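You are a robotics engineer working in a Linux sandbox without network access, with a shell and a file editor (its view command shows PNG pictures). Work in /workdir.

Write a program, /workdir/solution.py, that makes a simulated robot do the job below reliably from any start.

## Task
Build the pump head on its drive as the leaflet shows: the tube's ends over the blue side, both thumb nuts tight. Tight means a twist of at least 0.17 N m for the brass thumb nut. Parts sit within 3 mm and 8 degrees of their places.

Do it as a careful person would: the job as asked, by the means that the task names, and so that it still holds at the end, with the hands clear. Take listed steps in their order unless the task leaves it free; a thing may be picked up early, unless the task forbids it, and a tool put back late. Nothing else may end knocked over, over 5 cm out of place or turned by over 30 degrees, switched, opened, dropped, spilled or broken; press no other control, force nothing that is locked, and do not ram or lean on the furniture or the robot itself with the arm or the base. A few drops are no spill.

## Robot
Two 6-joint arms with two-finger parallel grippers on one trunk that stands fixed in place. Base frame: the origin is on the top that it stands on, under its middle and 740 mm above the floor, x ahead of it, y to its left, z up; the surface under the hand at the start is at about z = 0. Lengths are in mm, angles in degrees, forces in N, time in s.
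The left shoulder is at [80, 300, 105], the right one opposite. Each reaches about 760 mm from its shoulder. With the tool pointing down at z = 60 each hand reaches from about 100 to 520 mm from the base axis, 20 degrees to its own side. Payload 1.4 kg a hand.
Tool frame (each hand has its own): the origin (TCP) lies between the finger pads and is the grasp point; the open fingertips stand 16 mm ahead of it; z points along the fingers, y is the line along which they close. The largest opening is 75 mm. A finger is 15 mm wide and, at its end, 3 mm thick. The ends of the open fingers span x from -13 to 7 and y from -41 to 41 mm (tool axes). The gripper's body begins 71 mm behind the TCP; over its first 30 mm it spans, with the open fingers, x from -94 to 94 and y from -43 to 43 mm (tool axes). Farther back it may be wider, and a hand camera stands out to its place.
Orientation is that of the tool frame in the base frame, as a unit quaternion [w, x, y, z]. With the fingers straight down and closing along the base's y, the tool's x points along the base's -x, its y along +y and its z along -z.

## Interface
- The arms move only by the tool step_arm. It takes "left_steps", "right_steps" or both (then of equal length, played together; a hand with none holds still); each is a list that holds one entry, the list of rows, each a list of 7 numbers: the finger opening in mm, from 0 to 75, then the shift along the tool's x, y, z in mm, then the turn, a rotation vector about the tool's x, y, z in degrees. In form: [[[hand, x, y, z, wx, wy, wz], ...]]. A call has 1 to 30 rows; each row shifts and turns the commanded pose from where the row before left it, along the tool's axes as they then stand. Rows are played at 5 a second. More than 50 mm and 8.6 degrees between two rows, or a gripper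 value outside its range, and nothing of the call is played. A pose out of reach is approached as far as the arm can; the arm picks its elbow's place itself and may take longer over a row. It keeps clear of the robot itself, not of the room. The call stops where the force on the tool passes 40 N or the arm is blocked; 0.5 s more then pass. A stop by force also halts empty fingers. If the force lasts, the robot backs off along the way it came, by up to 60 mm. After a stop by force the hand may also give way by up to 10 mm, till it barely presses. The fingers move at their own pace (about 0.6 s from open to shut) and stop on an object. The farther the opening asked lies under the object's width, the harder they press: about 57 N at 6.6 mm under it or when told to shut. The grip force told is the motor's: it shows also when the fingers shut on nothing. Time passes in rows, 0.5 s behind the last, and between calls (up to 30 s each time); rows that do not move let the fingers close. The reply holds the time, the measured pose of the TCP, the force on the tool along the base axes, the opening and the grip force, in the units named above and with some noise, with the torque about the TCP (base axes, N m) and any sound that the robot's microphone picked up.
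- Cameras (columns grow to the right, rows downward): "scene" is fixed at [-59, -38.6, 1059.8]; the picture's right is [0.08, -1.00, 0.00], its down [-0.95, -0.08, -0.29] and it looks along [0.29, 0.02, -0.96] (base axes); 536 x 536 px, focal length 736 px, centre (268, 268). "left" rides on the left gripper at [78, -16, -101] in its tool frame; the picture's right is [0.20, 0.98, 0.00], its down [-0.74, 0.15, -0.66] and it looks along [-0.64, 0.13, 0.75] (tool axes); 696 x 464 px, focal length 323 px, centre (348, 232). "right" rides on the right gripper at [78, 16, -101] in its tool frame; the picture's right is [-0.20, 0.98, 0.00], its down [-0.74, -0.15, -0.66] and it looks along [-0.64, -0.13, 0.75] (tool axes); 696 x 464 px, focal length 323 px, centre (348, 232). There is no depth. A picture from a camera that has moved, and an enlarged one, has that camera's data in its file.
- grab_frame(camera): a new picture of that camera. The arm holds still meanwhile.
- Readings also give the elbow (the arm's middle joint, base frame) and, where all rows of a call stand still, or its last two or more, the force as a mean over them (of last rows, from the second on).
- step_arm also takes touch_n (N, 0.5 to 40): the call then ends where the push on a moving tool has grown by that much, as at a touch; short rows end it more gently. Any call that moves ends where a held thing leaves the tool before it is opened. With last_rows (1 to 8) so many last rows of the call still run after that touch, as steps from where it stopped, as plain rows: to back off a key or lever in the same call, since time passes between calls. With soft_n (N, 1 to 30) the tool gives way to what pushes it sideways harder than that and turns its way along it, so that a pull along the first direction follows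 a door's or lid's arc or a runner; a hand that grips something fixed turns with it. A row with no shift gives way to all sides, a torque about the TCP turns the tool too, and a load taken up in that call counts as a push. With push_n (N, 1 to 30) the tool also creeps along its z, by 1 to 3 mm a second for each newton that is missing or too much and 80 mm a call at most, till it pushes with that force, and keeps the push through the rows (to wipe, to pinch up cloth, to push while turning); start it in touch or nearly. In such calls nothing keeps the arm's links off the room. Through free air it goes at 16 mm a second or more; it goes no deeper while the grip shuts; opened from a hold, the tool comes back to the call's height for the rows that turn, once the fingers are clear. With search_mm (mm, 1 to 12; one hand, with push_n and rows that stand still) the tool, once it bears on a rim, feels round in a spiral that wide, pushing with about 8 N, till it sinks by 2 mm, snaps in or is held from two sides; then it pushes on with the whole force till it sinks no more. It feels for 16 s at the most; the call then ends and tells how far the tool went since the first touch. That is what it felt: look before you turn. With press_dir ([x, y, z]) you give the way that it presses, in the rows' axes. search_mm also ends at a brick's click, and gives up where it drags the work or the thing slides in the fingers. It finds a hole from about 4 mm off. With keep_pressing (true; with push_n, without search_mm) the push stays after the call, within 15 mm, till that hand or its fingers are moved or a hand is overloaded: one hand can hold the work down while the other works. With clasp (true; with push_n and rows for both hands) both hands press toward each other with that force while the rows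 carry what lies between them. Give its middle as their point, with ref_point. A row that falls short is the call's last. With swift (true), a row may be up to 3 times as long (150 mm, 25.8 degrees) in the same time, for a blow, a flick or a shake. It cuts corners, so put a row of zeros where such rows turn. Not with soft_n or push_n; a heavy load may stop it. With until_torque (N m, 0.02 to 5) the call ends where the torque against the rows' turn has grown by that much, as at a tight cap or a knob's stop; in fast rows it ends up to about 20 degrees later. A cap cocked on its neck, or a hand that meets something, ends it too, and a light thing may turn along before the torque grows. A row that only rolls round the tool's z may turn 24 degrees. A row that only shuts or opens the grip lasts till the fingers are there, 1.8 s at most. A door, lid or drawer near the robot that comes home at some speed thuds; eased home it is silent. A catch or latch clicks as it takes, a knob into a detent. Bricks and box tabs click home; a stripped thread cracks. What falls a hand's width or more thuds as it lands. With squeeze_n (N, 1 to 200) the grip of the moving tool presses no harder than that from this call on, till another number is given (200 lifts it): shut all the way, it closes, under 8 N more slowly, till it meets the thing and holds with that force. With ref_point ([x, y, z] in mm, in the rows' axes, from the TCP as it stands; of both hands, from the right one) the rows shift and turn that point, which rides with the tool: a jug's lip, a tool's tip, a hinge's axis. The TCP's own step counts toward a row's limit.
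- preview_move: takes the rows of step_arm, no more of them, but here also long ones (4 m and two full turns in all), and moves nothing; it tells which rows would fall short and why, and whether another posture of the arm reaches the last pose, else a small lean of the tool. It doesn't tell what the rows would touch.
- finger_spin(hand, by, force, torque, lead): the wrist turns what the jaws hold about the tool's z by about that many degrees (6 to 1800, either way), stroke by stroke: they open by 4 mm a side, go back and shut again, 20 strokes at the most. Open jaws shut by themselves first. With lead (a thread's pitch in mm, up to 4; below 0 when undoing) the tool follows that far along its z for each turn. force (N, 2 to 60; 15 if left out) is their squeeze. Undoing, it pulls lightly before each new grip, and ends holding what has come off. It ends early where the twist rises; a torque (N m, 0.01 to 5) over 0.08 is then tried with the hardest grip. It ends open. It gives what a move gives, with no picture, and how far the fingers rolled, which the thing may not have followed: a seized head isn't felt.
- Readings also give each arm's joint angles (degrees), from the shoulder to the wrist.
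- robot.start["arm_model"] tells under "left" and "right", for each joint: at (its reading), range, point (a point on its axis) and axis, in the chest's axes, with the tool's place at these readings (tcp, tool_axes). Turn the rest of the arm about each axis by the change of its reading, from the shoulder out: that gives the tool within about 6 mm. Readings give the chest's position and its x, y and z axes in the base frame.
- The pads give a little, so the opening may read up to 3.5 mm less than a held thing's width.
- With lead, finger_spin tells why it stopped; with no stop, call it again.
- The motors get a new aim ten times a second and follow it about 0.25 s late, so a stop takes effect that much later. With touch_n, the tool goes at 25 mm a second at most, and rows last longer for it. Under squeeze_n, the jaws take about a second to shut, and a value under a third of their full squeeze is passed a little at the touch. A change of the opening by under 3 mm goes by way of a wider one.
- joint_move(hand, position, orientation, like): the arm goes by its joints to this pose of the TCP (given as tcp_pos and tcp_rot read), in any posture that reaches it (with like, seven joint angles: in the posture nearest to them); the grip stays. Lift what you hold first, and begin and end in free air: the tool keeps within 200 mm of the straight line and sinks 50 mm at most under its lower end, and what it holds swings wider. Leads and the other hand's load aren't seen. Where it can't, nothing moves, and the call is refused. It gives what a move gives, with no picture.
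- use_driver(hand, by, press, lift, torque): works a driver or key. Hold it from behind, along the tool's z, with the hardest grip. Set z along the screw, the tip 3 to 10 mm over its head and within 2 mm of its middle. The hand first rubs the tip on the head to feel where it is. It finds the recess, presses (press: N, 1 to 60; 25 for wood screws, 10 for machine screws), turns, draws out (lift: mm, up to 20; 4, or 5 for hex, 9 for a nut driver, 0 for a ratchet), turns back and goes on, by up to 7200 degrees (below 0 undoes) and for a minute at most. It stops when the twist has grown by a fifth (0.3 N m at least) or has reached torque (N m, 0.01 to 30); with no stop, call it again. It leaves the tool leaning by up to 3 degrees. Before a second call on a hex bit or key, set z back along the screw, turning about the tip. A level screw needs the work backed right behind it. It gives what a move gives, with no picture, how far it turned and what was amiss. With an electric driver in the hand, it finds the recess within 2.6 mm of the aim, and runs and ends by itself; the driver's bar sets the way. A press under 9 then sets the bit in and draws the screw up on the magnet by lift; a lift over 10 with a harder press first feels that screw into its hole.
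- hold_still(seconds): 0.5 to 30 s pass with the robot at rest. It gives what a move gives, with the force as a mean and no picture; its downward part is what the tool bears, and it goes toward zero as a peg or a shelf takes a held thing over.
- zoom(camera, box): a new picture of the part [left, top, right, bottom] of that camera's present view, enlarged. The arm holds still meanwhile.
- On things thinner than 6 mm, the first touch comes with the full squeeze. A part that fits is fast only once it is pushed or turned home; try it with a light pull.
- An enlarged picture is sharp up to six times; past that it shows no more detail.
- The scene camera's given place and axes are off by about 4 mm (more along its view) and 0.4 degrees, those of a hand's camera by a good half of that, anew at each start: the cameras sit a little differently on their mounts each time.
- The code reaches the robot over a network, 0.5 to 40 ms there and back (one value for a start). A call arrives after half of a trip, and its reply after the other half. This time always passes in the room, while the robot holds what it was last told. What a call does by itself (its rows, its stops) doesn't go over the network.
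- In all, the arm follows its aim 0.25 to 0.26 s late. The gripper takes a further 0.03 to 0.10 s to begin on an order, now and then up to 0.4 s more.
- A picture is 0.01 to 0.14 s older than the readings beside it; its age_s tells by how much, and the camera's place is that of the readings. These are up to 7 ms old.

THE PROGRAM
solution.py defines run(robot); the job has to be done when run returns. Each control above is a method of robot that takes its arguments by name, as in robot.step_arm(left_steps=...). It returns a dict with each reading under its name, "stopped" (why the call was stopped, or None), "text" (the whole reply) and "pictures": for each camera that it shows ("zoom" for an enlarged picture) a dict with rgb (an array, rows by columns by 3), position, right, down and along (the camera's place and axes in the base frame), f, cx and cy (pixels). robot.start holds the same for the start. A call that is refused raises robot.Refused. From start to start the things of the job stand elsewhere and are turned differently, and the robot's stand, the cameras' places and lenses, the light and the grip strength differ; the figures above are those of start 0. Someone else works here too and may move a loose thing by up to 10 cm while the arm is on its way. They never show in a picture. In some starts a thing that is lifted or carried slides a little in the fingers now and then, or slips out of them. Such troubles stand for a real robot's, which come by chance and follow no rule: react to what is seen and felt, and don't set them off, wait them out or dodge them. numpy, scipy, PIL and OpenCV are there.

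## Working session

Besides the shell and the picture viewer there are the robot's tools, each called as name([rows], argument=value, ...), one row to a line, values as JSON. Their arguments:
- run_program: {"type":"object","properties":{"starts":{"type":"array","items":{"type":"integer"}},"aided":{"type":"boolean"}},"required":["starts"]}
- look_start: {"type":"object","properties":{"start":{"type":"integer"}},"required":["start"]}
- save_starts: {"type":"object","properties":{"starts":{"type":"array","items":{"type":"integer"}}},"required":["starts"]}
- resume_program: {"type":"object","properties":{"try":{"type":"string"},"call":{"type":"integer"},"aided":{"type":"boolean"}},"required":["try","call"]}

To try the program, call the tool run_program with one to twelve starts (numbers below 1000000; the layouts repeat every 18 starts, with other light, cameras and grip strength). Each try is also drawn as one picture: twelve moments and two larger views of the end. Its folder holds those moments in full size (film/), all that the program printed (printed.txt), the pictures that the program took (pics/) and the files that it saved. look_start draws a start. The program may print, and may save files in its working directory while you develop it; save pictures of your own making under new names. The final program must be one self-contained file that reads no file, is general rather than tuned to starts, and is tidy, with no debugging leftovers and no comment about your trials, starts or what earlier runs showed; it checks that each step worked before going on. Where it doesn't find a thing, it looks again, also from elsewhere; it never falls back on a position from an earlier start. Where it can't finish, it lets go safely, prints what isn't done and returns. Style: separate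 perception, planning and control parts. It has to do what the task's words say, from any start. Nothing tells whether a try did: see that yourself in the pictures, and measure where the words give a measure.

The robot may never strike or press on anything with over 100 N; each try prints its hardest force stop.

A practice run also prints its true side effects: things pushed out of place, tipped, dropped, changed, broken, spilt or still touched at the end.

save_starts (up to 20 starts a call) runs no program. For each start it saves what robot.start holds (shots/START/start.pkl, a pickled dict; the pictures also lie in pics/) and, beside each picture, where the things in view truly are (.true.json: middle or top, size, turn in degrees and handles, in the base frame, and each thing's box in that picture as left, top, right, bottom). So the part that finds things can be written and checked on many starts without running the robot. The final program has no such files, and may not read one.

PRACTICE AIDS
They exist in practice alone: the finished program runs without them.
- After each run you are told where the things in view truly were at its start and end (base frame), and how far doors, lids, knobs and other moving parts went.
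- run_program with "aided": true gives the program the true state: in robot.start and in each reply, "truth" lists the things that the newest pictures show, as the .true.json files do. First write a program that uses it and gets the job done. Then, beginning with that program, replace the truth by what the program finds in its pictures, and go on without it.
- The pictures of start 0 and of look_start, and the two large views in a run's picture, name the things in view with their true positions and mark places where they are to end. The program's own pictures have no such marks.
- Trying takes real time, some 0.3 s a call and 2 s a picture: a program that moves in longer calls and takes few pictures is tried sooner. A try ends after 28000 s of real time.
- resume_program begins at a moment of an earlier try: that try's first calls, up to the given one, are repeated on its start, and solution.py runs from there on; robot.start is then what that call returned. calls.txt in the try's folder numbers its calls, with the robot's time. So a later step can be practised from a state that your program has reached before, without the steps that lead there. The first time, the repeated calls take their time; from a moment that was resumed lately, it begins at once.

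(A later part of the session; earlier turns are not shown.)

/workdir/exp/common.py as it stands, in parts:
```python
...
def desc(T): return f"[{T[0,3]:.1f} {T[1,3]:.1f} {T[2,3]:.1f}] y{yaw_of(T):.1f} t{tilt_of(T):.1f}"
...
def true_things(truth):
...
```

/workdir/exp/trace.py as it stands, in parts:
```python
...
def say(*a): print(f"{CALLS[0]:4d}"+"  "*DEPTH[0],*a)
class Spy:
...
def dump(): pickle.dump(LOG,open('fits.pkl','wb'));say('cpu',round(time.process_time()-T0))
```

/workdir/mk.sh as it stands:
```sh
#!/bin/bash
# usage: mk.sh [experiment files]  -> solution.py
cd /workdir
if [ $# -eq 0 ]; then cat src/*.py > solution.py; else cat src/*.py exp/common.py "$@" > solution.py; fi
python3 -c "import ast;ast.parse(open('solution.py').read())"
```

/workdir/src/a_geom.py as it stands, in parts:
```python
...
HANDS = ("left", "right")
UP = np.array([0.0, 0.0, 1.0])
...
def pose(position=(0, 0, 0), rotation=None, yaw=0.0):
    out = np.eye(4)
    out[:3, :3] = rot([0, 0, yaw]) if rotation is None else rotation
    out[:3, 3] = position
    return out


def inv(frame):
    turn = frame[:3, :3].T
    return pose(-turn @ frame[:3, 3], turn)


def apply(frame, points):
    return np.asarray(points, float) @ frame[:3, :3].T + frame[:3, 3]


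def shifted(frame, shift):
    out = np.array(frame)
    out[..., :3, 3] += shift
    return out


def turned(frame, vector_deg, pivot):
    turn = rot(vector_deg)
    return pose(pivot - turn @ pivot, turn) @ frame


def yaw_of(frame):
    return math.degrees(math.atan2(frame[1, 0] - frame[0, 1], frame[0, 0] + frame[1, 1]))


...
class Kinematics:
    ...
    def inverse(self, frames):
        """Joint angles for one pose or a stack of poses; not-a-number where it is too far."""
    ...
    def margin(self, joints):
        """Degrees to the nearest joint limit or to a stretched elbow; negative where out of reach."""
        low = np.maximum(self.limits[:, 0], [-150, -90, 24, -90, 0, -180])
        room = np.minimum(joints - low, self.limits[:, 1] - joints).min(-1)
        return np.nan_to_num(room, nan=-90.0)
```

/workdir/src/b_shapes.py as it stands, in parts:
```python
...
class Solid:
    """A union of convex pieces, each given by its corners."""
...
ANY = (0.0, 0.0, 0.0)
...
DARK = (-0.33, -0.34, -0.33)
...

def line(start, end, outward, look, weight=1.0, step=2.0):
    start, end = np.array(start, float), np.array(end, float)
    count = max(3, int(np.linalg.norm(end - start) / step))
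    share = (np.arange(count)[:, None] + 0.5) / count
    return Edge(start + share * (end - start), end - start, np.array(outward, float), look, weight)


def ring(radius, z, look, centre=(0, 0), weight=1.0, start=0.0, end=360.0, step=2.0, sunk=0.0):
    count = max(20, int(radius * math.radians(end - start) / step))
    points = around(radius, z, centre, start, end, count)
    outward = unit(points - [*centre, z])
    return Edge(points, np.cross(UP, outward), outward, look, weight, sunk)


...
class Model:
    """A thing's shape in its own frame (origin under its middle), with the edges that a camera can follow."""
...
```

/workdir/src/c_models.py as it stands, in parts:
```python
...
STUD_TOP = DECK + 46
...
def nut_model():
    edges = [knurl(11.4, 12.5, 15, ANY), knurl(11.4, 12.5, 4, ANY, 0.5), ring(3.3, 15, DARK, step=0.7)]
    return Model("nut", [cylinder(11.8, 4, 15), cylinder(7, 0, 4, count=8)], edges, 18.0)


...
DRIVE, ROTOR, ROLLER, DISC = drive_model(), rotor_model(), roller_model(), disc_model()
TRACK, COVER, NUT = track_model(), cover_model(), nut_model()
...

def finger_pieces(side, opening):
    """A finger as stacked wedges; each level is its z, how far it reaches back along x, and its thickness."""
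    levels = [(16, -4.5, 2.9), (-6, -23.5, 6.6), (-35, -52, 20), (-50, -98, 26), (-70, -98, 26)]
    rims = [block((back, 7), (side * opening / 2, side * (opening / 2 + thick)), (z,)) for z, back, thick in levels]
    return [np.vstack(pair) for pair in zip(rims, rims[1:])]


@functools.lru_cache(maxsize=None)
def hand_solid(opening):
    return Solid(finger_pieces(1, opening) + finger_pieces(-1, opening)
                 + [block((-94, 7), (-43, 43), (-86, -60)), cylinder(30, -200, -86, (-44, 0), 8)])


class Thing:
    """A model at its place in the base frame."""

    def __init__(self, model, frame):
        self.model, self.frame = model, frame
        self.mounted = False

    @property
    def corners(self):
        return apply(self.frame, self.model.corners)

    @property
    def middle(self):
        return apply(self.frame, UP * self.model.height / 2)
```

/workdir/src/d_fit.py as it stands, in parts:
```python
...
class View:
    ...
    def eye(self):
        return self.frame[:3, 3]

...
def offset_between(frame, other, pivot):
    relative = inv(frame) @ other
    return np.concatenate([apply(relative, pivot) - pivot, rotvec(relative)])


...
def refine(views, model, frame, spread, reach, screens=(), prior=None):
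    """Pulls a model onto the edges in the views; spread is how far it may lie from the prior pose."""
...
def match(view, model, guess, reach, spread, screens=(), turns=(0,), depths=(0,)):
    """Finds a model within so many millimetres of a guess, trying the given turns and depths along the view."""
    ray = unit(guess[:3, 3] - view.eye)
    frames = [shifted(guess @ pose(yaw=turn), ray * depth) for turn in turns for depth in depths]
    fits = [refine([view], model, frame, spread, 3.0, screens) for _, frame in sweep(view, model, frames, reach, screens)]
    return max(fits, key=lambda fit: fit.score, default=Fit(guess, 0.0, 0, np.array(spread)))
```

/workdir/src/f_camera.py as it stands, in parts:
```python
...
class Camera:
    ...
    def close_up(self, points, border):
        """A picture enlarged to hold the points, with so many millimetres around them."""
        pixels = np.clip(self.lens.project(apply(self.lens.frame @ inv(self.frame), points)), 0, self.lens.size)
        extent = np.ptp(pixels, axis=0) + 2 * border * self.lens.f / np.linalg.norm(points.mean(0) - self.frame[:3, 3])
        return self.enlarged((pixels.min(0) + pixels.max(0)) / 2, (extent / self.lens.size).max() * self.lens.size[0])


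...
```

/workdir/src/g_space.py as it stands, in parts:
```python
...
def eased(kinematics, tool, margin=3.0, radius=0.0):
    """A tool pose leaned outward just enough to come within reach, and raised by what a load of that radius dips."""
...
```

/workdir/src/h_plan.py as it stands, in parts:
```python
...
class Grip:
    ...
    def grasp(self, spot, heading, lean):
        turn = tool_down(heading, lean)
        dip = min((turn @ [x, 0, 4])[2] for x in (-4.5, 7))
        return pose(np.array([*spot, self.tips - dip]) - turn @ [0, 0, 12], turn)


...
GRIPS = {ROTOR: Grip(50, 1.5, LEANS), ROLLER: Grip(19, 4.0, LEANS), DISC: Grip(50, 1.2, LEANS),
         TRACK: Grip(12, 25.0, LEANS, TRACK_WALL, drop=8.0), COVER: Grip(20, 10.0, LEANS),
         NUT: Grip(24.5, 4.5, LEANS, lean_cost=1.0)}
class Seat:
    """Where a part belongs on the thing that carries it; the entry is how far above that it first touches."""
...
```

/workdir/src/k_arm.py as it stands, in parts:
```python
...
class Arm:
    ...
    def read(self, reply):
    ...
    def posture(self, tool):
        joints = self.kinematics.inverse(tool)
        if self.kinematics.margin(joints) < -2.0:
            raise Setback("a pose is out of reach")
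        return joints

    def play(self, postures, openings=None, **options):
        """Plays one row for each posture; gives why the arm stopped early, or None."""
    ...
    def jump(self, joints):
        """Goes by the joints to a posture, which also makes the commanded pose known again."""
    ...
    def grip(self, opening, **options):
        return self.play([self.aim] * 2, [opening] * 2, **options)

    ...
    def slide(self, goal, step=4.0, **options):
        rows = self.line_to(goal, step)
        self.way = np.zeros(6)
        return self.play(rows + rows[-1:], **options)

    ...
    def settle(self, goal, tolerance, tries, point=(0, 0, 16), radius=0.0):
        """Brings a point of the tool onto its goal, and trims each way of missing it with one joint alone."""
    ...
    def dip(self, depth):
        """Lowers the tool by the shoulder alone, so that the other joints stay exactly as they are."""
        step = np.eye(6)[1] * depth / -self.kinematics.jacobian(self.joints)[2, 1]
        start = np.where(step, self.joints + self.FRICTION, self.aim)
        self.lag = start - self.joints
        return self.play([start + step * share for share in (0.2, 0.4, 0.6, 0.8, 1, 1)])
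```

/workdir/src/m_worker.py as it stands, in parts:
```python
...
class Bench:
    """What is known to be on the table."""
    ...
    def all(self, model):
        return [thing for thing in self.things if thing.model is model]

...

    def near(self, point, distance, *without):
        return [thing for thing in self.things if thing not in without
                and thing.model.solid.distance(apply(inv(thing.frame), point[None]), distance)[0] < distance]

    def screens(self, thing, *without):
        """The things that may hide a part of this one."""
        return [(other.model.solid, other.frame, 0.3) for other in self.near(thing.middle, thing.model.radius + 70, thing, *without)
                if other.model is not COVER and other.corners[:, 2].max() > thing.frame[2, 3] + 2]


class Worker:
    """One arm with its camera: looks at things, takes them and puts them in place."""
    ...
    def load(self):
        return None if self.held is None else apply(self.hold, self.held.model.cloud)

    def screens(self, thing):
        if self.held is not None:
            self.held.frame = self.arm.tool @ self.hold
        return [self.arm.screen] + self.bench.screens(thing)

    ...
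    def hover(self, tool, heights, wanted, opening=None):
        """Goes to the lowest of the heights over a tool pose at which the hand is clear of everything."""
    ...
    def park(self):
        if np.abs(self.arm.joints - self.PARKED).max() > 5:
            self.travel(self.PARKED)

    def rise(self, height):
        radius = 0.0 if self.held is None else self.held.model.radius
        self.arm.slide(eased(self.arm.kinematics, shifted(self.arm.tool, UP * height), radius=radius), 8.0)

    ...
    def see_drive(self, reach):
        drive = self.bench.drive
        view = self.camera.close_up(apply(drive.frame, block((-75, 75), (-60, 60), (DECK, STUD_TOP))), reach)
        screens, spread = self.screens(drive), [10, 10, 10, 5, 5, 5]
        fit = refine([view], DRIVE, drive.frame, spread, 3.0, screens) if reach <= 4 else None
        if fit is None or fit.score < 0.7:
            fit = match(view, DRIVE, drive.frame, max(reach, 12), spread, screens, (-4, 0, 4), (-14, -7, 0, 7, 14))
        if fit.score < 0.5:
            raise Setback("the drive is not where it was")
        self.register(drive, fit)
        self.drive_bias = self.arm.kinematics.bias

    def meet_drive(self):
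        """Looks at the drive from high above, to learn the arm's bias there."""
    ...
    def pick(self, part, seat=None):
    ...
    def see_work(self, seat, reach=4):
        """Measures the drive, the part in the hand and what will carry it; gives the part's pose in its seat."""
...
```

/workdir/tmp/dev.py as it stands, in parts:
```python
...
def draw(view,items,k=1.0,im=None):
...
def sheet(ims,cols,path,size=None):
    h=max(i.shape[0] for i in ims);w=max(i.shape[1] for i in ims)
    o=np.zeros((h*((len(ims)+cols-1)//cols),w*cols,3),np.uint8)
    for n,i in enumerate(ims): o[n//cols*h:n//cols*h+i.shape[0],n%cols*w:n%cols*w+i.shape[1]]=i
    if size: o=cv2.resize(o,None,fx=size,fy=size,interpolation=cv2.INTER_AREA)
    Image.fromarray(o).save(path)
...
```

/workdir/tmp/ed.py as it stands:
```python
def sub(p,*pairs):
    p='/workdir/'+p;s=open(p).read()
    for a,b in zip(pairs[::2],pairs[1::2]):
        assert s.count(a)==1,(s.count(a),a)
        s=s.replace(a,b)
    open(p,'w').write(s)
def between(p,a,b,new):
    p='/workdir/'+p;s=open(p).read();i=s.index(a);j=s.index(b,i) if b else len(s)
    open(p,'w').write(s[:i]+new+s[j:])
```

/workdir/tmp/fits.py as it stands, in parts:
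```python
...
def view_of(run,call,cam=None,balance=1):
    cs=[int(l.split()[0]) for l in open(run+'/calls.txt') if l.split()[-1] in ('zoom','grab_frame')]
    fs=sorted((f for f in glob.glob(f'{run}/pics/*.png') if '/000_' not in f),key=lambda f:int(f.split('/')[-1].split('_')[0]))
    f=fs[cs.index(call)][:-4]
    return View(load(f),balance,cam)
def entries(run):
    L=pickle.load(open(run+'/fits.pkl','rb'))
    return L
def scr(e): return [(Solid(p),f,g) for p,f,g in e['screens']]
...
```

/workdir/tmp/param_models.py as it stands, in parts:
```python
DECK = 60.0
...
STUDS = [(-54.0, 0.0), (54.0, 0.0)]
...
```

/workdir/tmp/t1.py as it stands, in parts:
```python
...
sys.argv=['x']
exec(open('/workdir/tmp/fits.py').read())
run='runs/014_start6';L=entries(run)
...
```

View /workdir/runs/015_start6/film.png

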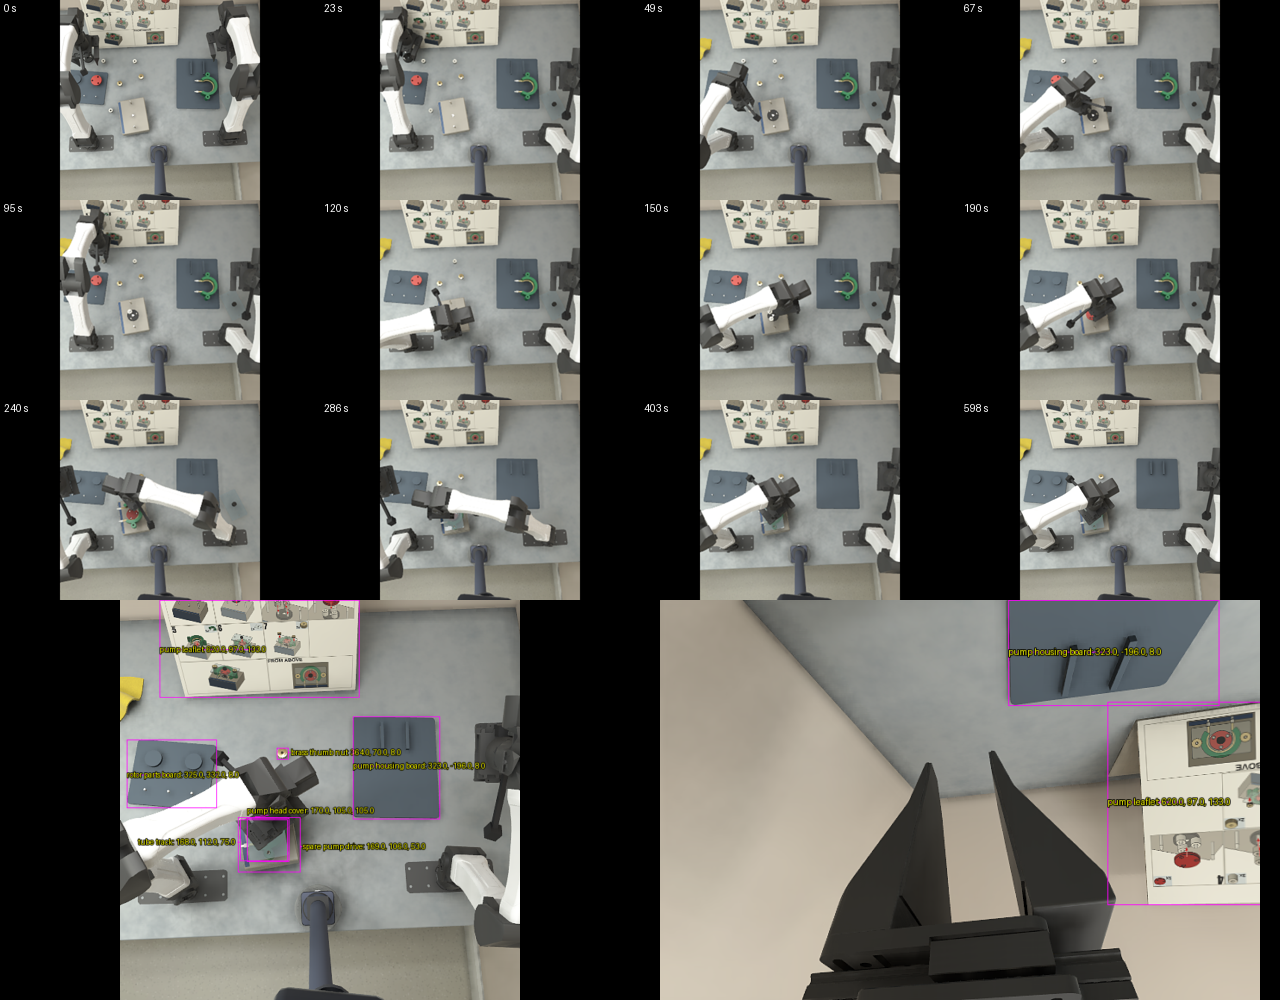

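```bash
cd /workdir; python3 - <<'E'
exec(open('tmp/ed.py').read())
sub('tmp/fits.py','''    f=fs[cs.index(call)][:-4]''','''    if len(fs)<len(cs):
        import os
        off=int(open(run+'/offset').read()) if os.path.exists(run+'/offset') else 0
        cs=[c-off for c in cs[-len(fs):]]
    f=fs[cs.index(call)][:-4]''')
E
echo 256 > runs/015_start6/offset; python3 tmp/fits.py 015_start6 22,43,46,55
```

```text
(no output)
```

View /workdir/tmp/a.png

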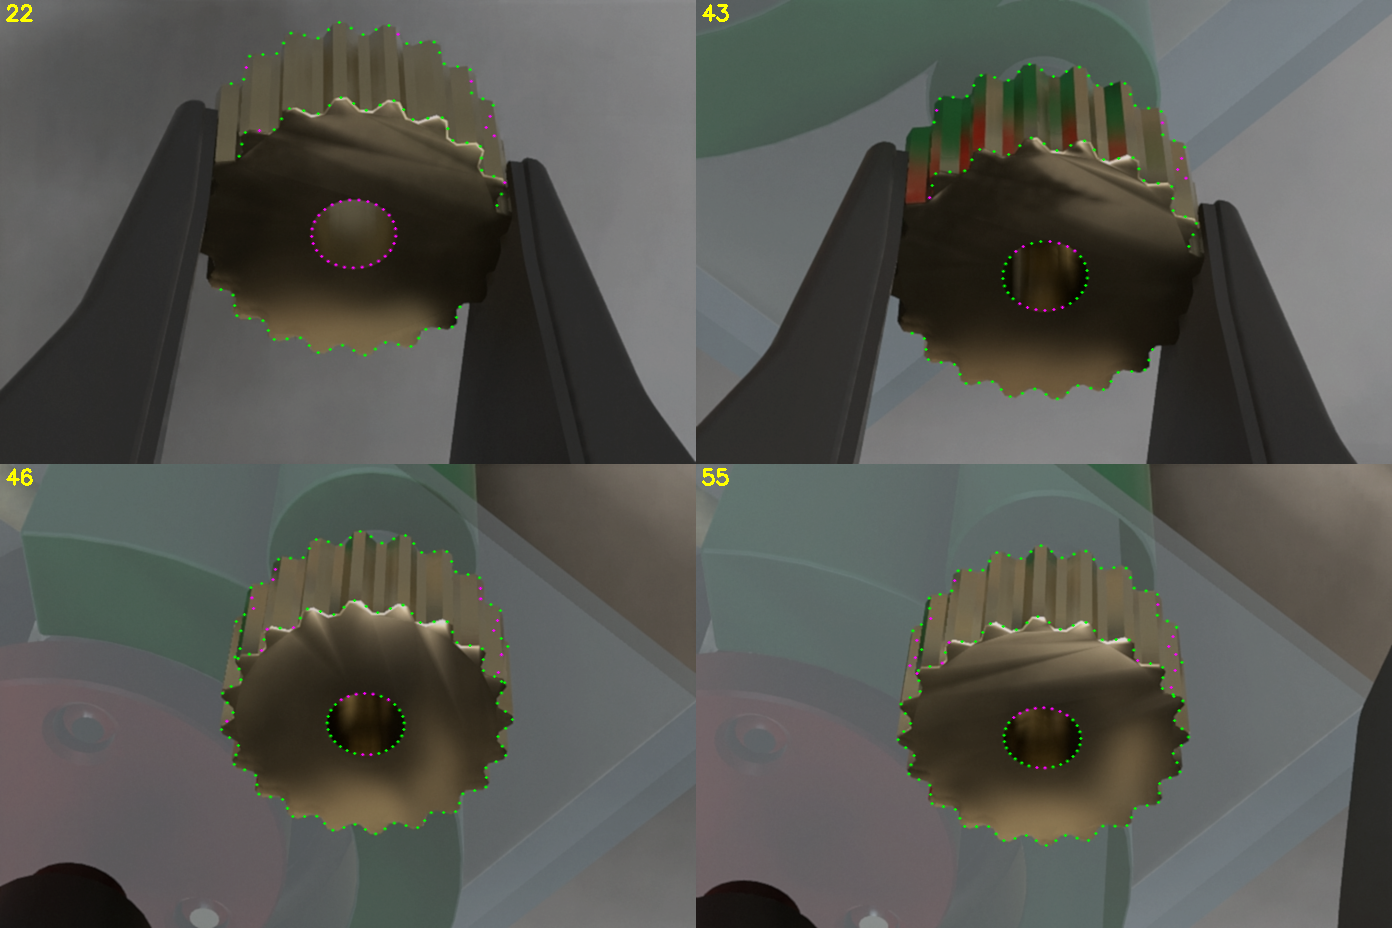

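```bash
cd /workdir; cat > tmp/t1.py <<'E'
import sys
sys.argv=['x']
exec(open('/workdir/tmp/fits.py').read())
run='runs/015_start6';L=entries(run)
drive=true_things(json.load(open(glob.glob('shots/6/pics/*scene*.true.json')[0]))['things'])[0].frame
seat=drive@pose((*STUDS[0],DECK+39))
for call in (43,46,49,52,55):
    e=[e for e in L if e['call']==call][-1]
    p=apply(inv(seat),apply(e['frame'],UP*12));eye=apply(inv(seat),e['cam'][:3,3]);ray=p-eye
    t=-(eye[:2]@ray[:2])/(ray[:2]@ray[:2])
    print(call,p.round(2),eye.round(0),'scale',round(t,4),'on axis',(eye+t*ray-[0,0,12]).round(2))
E
python3 tmp/t1.py; grep -n "def nut_model" -A8 tmp/param_models.py
```

```text
43 [ 0.61  0.88 18.23] [ 58. -50. 129.] scale 0.9983 on axis [0.71 0.8  6.42]
46 [-1.26  1.28 17.81] [-64. -43. 121.] scale 1.0039 on axis [-1.01  1.45  5.41]
49 [-1.02  1.35 18.25] [-63. -43. 120.] scale 1.0007 on axis [-0.98  1.38  6.18]
52 [-1.36  1.28 17.31] [-66. -39. 122.] scale 1.0064 on axis [-0.95  1.54  4.65]
55 [-1.32  1.3  17.35] [-63. -45. 117.] scale 1.0036 on axis [-1.09  1.46  4.99]
66:def nut_model(r=12.5, root=11.3, h=15.0, low=0.0, bore=3.3, foot=6.3, crest=2.0):
67-    edges = [knurl(root, r, h, ANY, foot=foot, crest=crest), knurl(root, r, low, ANY, 0.5, foot=foot, crest=crest), ring(bore, h, DARK, step=0.7)]
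68-    return Model("nut", [cylinder(11.8, 0, h)], edges, 18.0)
69-
70-
71-DRIVE, ROTOR, ROLLER, DISC = drive_model(), rotor_model(), roller_model(), disc_model()
72-TRACK, COVER, NUT = track_model(), cover_model(), nut_model()
73-LEAFLET = Model("leaflet", [np.array([[x, y, z] for x in (-210, 210) for y, z in ((-96, 0), (96, 0), (80, 250))], float)],
74-                [])
```

```bash
cd /workdir; python3 tmp/fits.py 015_start6 24,30,42,45
```

```text
(no output)
```

View /workdir/tmp/a.png

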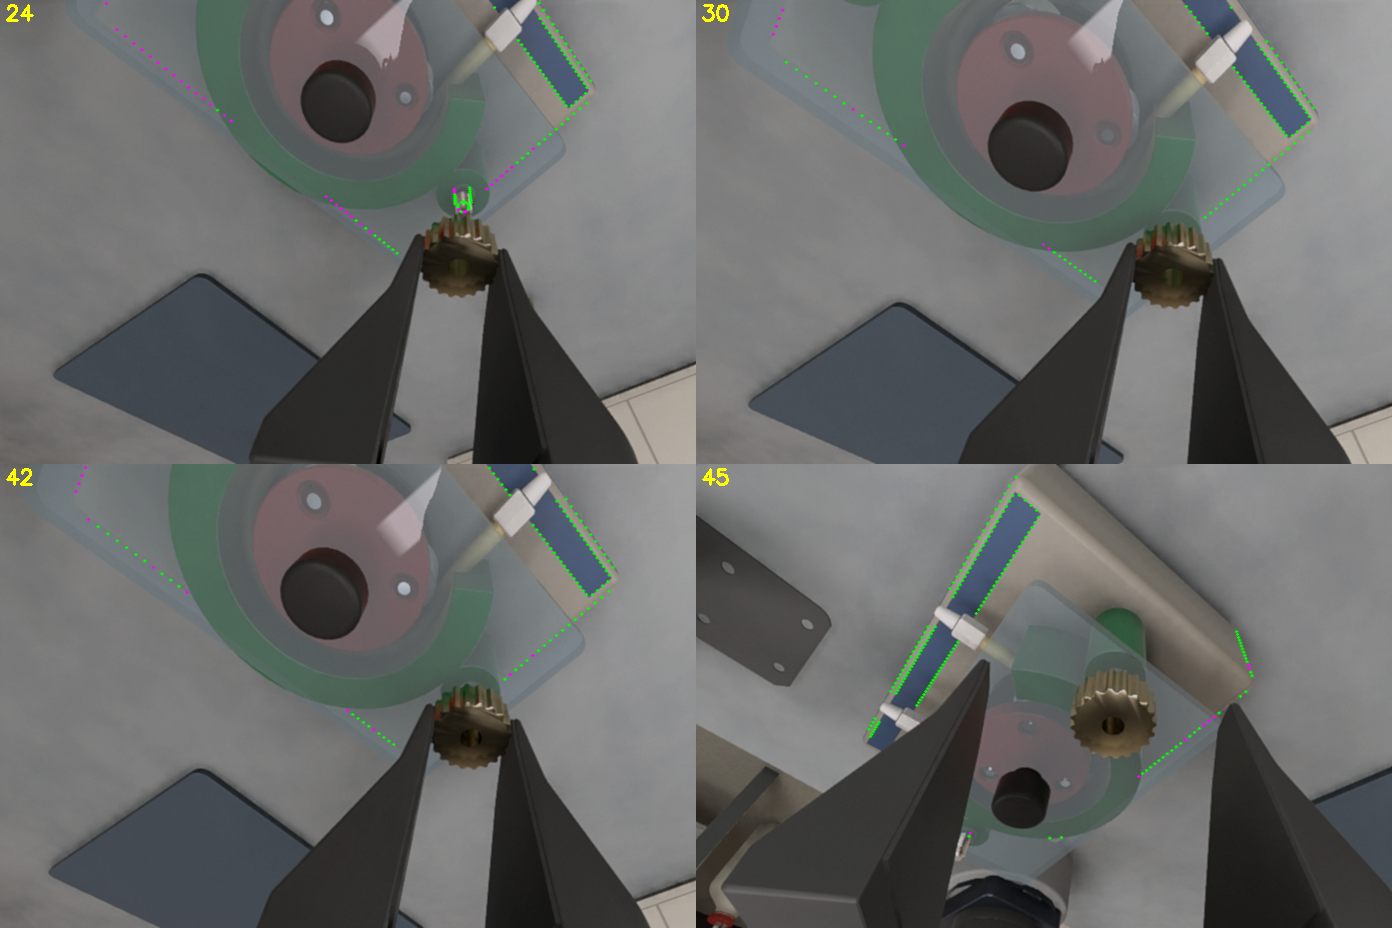

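```bash
cd /workdir; python3 - <<'E'
exec(open('tmp/ed.py').read())
sub('src/b_shapes.py','''def line(start, end, outward''','''class Placed:
    """An edge of a part, in the frame of the thing that carries the part."""

    def __init__(self, edge, frame, weight):
        self.edge, self.frame = edge, frame
        self.look, self.weight, self.sunk = edge.look, edge.weight * weight, edge.sunk

    def seen_from(self, eye):
        points, tangents, outward = self.edge.seen_from(apply(inv(self.frame), eye))
        return apply(self.frame, points), tangents @ self.frame[:3, :3].T, outward @ self.frame[:3, :3].T


def line(start, end, outward''')
sub('src/c_models.py','ring(3.3, 15, DARK, step=0.7)]','ring(3.3, 15, ANY, weight=0.4, step=0.7)]',
'''def finger_pieces(side''','''@functools.lru_cache(maxsize=None)
def assembly_model(*mounted):
    """The drive with those edges of the mounted parts whose places do not depend on the rotor's play."""
    pieces, edges = list(DRIVE.solid.pieces), list(DRIVE.edges)
    for model, height, count, weight in ((ROTOR, 0, 3, 0.5), (DISC, 24, 3, 0.5), (TRACK, 0, None, 0.7), (COVER, 34, 8, 0.3)):
        if model in mounted:
            frame = pose(UP * (DECK + height))
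            opaque = {TRACK: model.solid.pieces, COVER: model.solid.pieces[1:]}.get(model, model.solid.pieces[:1])
            pieces += [apply(frame, piece) for piece in opaque]
            edges += [Placed(edge, frame, weight) for edge in model.edges[:count]]
    return Model("drive", pieces, edges, height=DRIVE.height)


def finger_pieces(side''')
sub('src/m_worker.py','''    def near(self, point''','''    @property
    def assembly(self):
        return assembly_model(*[model for model in (ROTOR, DISC, TRACK, COVER) if any(t.mounted for t in self.all(model))])

    def near(self, point''',
'''        screens, spread = self.screens(drive), [10, 10, 10, 5, 5, 5]
        fit = refine([view], DRIVE,''','''        built = [thing for thing in self.bench.things if thing.mounted and thing.model in (DISC, TRACK, ROTOR)]
        model, screens, spread = self.bench.assembly, self.screens(drive, *built), [10, 10, 10, 5, 5, 5]
        fit = refine([view], model,''','match(view, DRIVE, drive.frame, max','match(view, model, drive.frame, max',
'''    def screens(self, thing):''','''    def screens(self, thing, *without):''','self.bench.screens(thing)','self.bench.screens(thing, *without)')
E
cat > tmp/t1.py <<'E'
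import sys
sys.argv=['x']
exec(open('/workdir/tmp/fits.py').read())
run='runs/015_start6';L=entries(run);ims=[]
M=assembly_model(ROTOR,DISC,TRACK,COVER)
for call in (7,24,30,39,42,45,48,54):
    e=[e for e in L if e['call']==call][-1];v=view_of(run,call,e['cam'],e['balance'])
    s=[x for x in scr(e) if len(x[0].pieces) in (10,2)]
    t=time.time();f=refine([v],M,e['frame'],[10,10,10,5,5,5],3,s);t=time.time()-t
    stud=np.array([*STUDS[0],104])
    print(call,round(e['score'],2),round(f.score,2),f.count,offset_between(e['frame'],f.frame,stud),f.doubt,round(t,2))
    if call in(24,30,42,45): ims.append(draw(v,[(M,f.frame,s)]))
sheet(ims,2,'tmp/a.png')
E
python3 tmp/t1.py
```

```text
7 0.84 0.51 1019 [ 1.24 -0.99  4.97  0.79  1.6   0.09] [0.1  0.07 0.27 0.21 0.2  0.1 ] 0.13
24 0.74 0.77 587 [-1.01  0.49  1.27 -0.57 -1.85 -0.03] [0.11 0.13 0.22 0.19 0.27 0.16] 0.09
30 0.78 0.66 620 [ 1.01  0.04  0.92 -0.06  0.39 -0.07] [0.07 0.09 0.14 0.21 0.19 0.11] 0.09
39 0.77 0.68 592 [ 1.01  0.13  1.09 -0.17  0.35 -0.09] [0.08 0.1  0.15 0.22 0.21 0.11] 0.09
42 0.76 0.68 579 [ 1.03 -0.1   1.12  0.15  0.46 -0.12] [0.08 0.1  0.14 0.2  0.21 0.11] 0.09
45 0.92 0.74 628 [-1.12  1.06  0.64 -1.2  -0.75  0.08] [0.16 0.05 0.17 0.18 0.16 0.07] 0.09
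48 0.79 0.58 699 [-1.22  0.99  0.83 -1.1  -0.72  0.12] [0.15 0.07 0.16 0.19 0.15 0.09] 0.2
54 0.92 0.63 640 [-1.26  0.94  0.56 -1.09 -1.01  0.09] [0.16 0.05 0.16 0.21 0.19 0.08] 0.16
```

View /workdir/tmp/a.png

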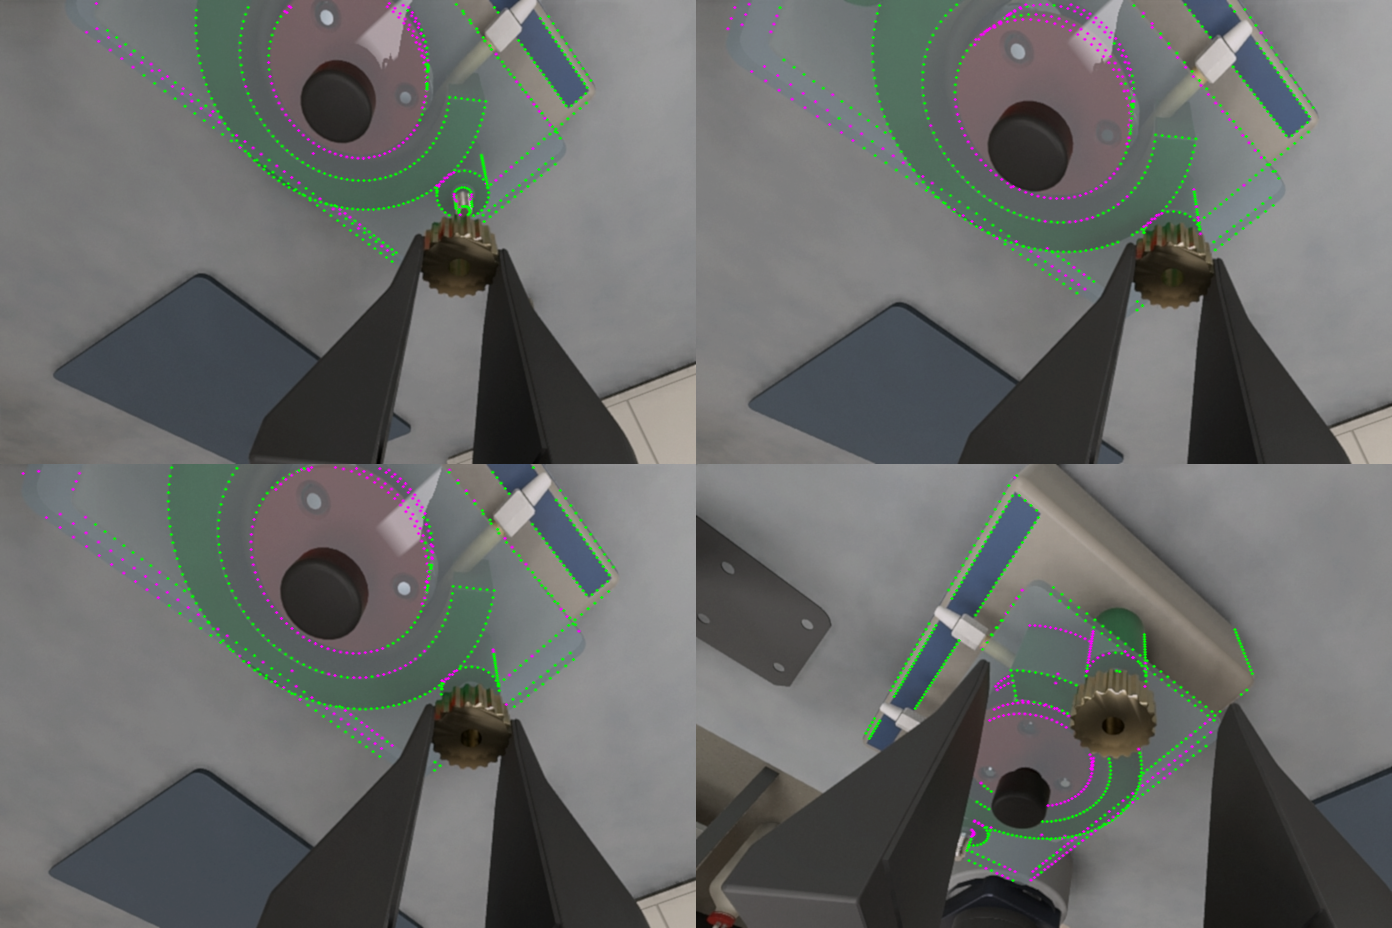

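```bash
cd /workdir; python3 - <<'E'
exec(open('tmp/ed.py').read())
between('src/c_models.py','@functools.lru_cache(maxsize=None)\ndef assembly_model','def finger_pieces','')
sub('src/c_models.py','''LEAFLET = Model(''','''DRIVE_WITH_TRACK = Model("drive", DRIVE.solid.pieces + [piece + UP * DECK for piece in TRACK.solid.pieces],
                         DRIVE.edges + [Raised(edge, DECK, 0.7) for edge in TRACK.edges], height=DRIVE.height)
KNOB = Solid(COVER.solid.pieces[1:])
LEAFLET = Model(''')
between('src/b_shapes.py','class Placed:','def line(start','''class Raised:
    """An edge of a part that stands so high on the thing that carries it."""

    def __init__(self, edge, height, weight):
        self.edge, self.shift = edge, UP * height
        self.look, self.weight, self.sunk = edge.look, edge.weight * weight, edge.sunk

    def seen_from(self, eye):
        points, tangents, outward = self.edge.seen_from(eye - self.shift)
        return points + self.shift, tangents, outward


''')
between('src/m_worker.py','    @property\n    def assembly','    def near(self, point','')
sub('src/m_worker.py','''        built = [thing for thing in self.bench.things if thing.mounted and thing.model in (DISC, TRACK, ROTOR)]
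        model, screens, spread = self.bench.assembly, self.screens(drive, *built), [10, 10, 10, 5, 5, 5]
''','''        track = [thing for thing in self.bench.all(TRACK) if thing.mounted]
        model, screens, spread = DRIVE_WITH_TRACK if track else DRIVE, self.screens(drive, *track), [10, 10, 10, 5, 5, 5]
''','''        return [(other.model.solid, other.frame, 0.3) for other in self.near(thing.middle, thing.model.radius + 70, thing, *without)
                if other.model is not COVER and other.corners[:, 2].max() > thing.frame[2, 3] + 2]''',
'''        return [(KNOB if other.model is COVER else other.model.solid, other.frame, 0.3)
                for other in self.near(thing.middle, thing.model.radius + 70, thing, *without)
                if other.corners[:, 2].max() > thing.frame[2, 3] + 2]''')
E
cat > exp/e7.py <<'E'
import json,glob
def resumed(robot,start):
    first=pickle.load(open(f'/workdir/shots/{start}/start.pkl','rb'))
    robot=Spy(robot);robot.start=first
    bench=Bench();bench.things=true_things(json.load(open(glob.glob(f'/workdir/shots/{start}/pics/*scene*.true.json')[0]))['things'])
    drive=bench.drive
    for m,off in ((ROTOR,(0,0,DECK)),(DISC,(0,0,DECK+24)),(TRACK,(0,0,DECK)),(COVER,(0,0,DECK+34))):
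        t=bench.all(m)[0];t.frame=drive.frame@pose(off);t.mounted=True
    bench.things=[t for t in bench.things if t.model is not ROLLER]
    L,R=W=[Worker(robot,h,bench) for h in HANDS];L.other,R.other=R,L
    r=robot.hold_still(seconds=0.5)
    for w in W: w.arm.read(r);w.arm.aim=w.arm.joints;w.arm.jump(w.arm.joints)
    return robot,bench,L,R
def run(robot):
    robot,bench,L,R=resumed(robot,6);drive=bench.drive
    try:
        R.arm.opening=28;R.rise(30);R.park();L.meet_drive()
        part=bench.all(NUT)[0];seat=Seat(NUT,drive,(*STUDS[0],DECK+39),7)
        self=L;arm=L.arm
        L.pick(part,seat)
        arm.kinematics.bias = self.drive_bias
        turns=[t for t in range(0,360,5) if arm.kinematics.margin(arm.kinematics.inverse(seat.frame(t)@inv(self.hold)))>5]
        turn=max(turns,key=lambda t:-abs(arm.kinematics.inverse(seat.frame(t)@inv(self.hold))[5]-70))
        def tool_at(height):
            return shifted(seat.frame(turn), UP * height) @ inv(self.hold)
        def line_up(tolerance, tries):
            arm.settle(tool_at(seat.entry + 4), tolerance, tries, self.hold[:3, 3], 0)
        self.hover(tool_at(STUD_TOP - seat.frame()[2, 3]), (20, 35), 15)
        self.see_work(seat, 15)
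        arm.slide(eased(arm.kinematics, tool_at(seat.entry + 10), 0.0, part.model.radius), 8.0)
        line_up(0.8, 2)
        self.see_work(seat)
        line_up(0.35, 6)
        arm.dip(apply(inv(seat.frame()) @ arm.tool, self.hold[:3, 3])[2] - seat.entry + 5)
        place = self.see_work(seat)
        axis=seat.frame()[:3,3];start=tool_at(place[2,3]-1.5);k=arm.kinematics
        heading=math.degrees(math.atan2(-start[1,0],-start[0,0]))
        def arc(tool,angles): return [arm.posture(turned(tool,UP*-a,axis)) for a in angles]
        def state(tag): say(tag,'T',arm.reply['left_ft_torque'],'F',arm.reply['left_wrist_force'],'lag',arm.aim-arm.joints,'off',(apply(arm.tool,[0,0,12])-axis).round(1),'w',arm.width,arm.reply['left_grasp_force'],arm.reply['time'])
        for n in range(19):
            if n:
                arm.settle(start,1.0,1);self.see_drive(4)
                fit=match(self.camera.close_up(part.corners,8),NUT,part.frame,4,[1,1,4,2,2,10],self.screens(part),(0,4.5,9,13.5),(0,))
                part.frame=fit.frame;say('NUT',n,desc(inv(seat.frame())@part.frame),'mod',round(yaw_of(part.frame)%18,1))
                start=shifted(seat.frame(),UP*(inv(seat.frame())@part.frame)[2,3])
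                start=pose(start[:3,3])@GRIPS[NUT].grasp((0,0),heading,0)
                start=shifted(start,UP*1.5)
                arm.settle(start,1.0,2)
                arm.play([arm.aim]*6,[0]*6,squeeze_n=15)
            state('shut')
            for a in range(0,150,50):
                rows=arc(start,np.arange(a+6.25,a+50.1,6.25))
                if arm.play(rows+(rows[-1:] if a==100 else [])): break
                state(f' {a+50}')
            arm.grip(45.0);self.held=None
            arm.play(arc(start,np.arange(142.5,-1,-7.5)));arm.way=np.zeros(6)
    except Setback as e: print('END',e)
    finally: dump()
E
./mk.sh exp/trace.py exp/e7.py
```

```text
(no output)
```

resume_program(try="014_start6", call=256, aided=true)

```text
start 6: the program ran to its end; ended at 714 s after 237 calls; force stops 0; side effects: none; picture: runs/016_start6/film.png
truly, at the start (base frame, mm): spare pump drive middle [169.0, 106.0, 53.0], turned -172.0 degrees; pump rotor middle [474.0, 327.0, 16.0], turned -71.0 degrees; pump roller middle [205.0, 213.0, 8.0], turned 141.0 degrees; pump roller middle [450.0, 250.0, 8.0], turned -178.0 degrees; pump roller middle [443.0, 99.0, 8.0], turned 34.0 degrees; roller keeper disc middle [351.0, 281.0, 18.0], turned -117.0 degrees; tube track middle [299.0, -230.0, 23.0], turned 175.0 degrees; pump head cover middle [211.0, -355.0, 12.0], turned -159.0 degrees; brass thumb nut middle [333.0, 172.0, 8.0], turned 130.0 degrees; brass thumb nut middle [364.0, 70.0, 8.0], turned -145.0 degrees; rotor parts board middle [325.0, 332.0, 8.0], turned -97.0 degrees; pump housing board middle [323.0, -196.0, 8.0], turned -93.0 degrees; white spill cloth middle [339.0, 558.0, 18.0], its own corners [[412.0, 577.0, 3.0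], [294.0, 517.0, 3.0], [215.0, 623.0, 3.0], [455.0, 621.0, 3.0]], 45% lying open; yellow spill cloth middle [526.0, 534.0, 21.0], its own corners [[548.0, 569.0, 3.0], [513.0, 638.0, 14.0], [442.0, 504.0, 3.0], [577.0, 412.0, 3.0]], 36% lying open; pump leaflet middle [619.0, 97.0, 133.0], turned -89.0 degrees
truly, at the end (base frame, mm): spare pump drive middle [169.0, 106.0, 53.0], turned -172.0 degrees; pump rotor middle [169.0, 107.0, 74.0], turned -52.0 degrees; roller keeper disc middle [168.0, 107.0, 86.0], turned -172.0 degrees; tube track middle [168.0, 113.0, 75.0], turned -172.0 degrees; pump head cover middle [169.0, 106.0, 104.0], turned 8.0 degrees; brass thumb nut middle [222.0, 114.0, 104.0], turned 162.0 degrees; brass thumb nut middle [364.0, 70.0, 8.0], turned -145.0 degrees; rotor parts board middle [325.0, 332.0, 8.0], turned -97.0 degrees; pump housing board middle [323.0, -196.0, 8.0], turned -93.0 degrees; pump leaflet middle [620.0, 97.0, 133.0], turned -90.0 degrees
 0.1 -0.2 -0.   0.1 -3.9]
 209 NUT 16 [-0.4 -0.4 -1.0] y122.9 t0.3 mod 4.9
 209 l settle -> miss [ 0.43 -0.26 -2.  ] rot [-0.2  -0.17 -0.04]
 210 shut T [-0.05, -0.06, -0.02] F [-0.3, 1.4, 1.6] lag [ 0.42 -0.88  0.22  1.    0.27  0.22] off [-0.3  0.   4.5] w 24.1 10.4 660.1
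 211  50 T [0.04, -0.01, 0.1] F [-2.7, 1.9, -1.9] lag [ 0.63 -0.5  -0.46  0.87 -0.15 -0.98] off [3.3 0.2 4.7] w 24.4 12.1 662.2
 212  100 T [0.04, -0.13, 0.16] F [0.0, -2.0, 1.0] lag [ 0.75 -0.94  0.16  1.31  0.56 -0.85] off [ 4.5 -4.3  4.8] w 23.9 10.0 664.4
 213  150 T [-0.02, 0.0, 0.07] F [-3.7, -1.3, -0.2] lag [-0.23 -1.13  0.88  1.59  3.55 -0.59] off [ -4.7 -15.8   5.6] w 6.2 0.7 666.9
 217 l settle -> miss [ 0.62  0.85 -2.59] rot [ 0.33  0.1  -0.16]
 218   refine drive s0.77 n321 pic218 moved [ 0.2  0.   0.2  0.2 -0.2 -0. ]
 218 l register -> bias [ 0.02 -0.06  0.27 -0.16  1.52  1.54]
 219   match nut s0.91 n153 pic219 moved [ 0.  -0.1  0.1  0.  -0.  -2.2]
 219 NUT 17 [-0.4 -0.4 -0.8] y120.6 t0.3 mod 2.6
 220 l settle -> miss [-0.27 -0.67 -3.44] rot [ 0.71  0.01 -0.28]
 221 shut T [0.06, 0.05, -0.05] F [0.2, 0.8, 0.5] lag [ 0.56 -0.83  0.42  0.96  0.12  0.3 ] off [-0.6 -0.3  5.6] w 24.1 13.0 680.7
 222  50 T [-0.03, 0.01, 0.15] F [-1.8, 3.1, -1.3] lag [ 0.68 -0.66 -0.17  0.52 -0.08 -1.07] off [3.2 0.3 5.5] w 24.2 14.6 682.8
 223  100 T [-0.05, -0.01, 0.02] F [-1.7, -0.4, 0.4] lag [ 0.5  -0.97  0.6   1.74  0.8  -0.32] off [ 6.  -8.4  6.1] w 22.8 6.9 685.0
 224 !! stopped step_arm stopped in row 9 (left hand): the held thing left the tool; the commanded pose is now the measured one
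 228 l settle -> miss [-0.89  1.76 -3.55] rot [1.18 0.5  0.19]
 229   refine drive s0.76 n326 pic229 moved [ 0.1 -0.1 -0.  -0.1  0.   0. ]
 229 l register -> bias [-0.07 -0.1   0.33 -0.24  1.41  1.41]
 230   match nut s0.90 n152 pic230 moved [ 0.   0.4  0.4  0.  -0.2 -0.1]
 230 NUT 18 [-0.7 -0.6 -0.4] y120.5 t0.4 mod 2.5
 231 l settle -> miss [-1.04  0.67 -1.37] rot [ 0.38 -0.51 -0.31]
 232 shut T [0.1, 0.09, -0.06] F [0.8, -0.4, 1.2] lag [ 0.23  0.17  0.25 -0.41 -0.59  0.05] off [0.2 0.2 7.8] w 24.1 13.9 701.3
 233  50 T [0.0, -0.01, 0.12] F [0.2, 1.5, -1.0] lag [ 0.42  0.09 -0.29  0.31 -0.49 -1.4 ] off [2.1 1.2 8.5] w 24.2 15.6 703.5
 234  100 T [0.01, -0.08, 0.17] F [-1.6, 0.5, -1.3] lag [ 0.44 -0.12  0.1   0.39 -0.32 -1.71] off [ 2.4 -0.4  9.3] w 23.8 13.0 705.6
 235  150 T [-0.08, -0.11, 0.08] F [1.2, -0.8, 0.6] lag [ 0.68 -1.06  0.94 -0.59  0.06 -0.87] off [2.4 0.7 9.4] w 24.1 14.7 708.0
 237 cpu 7
```

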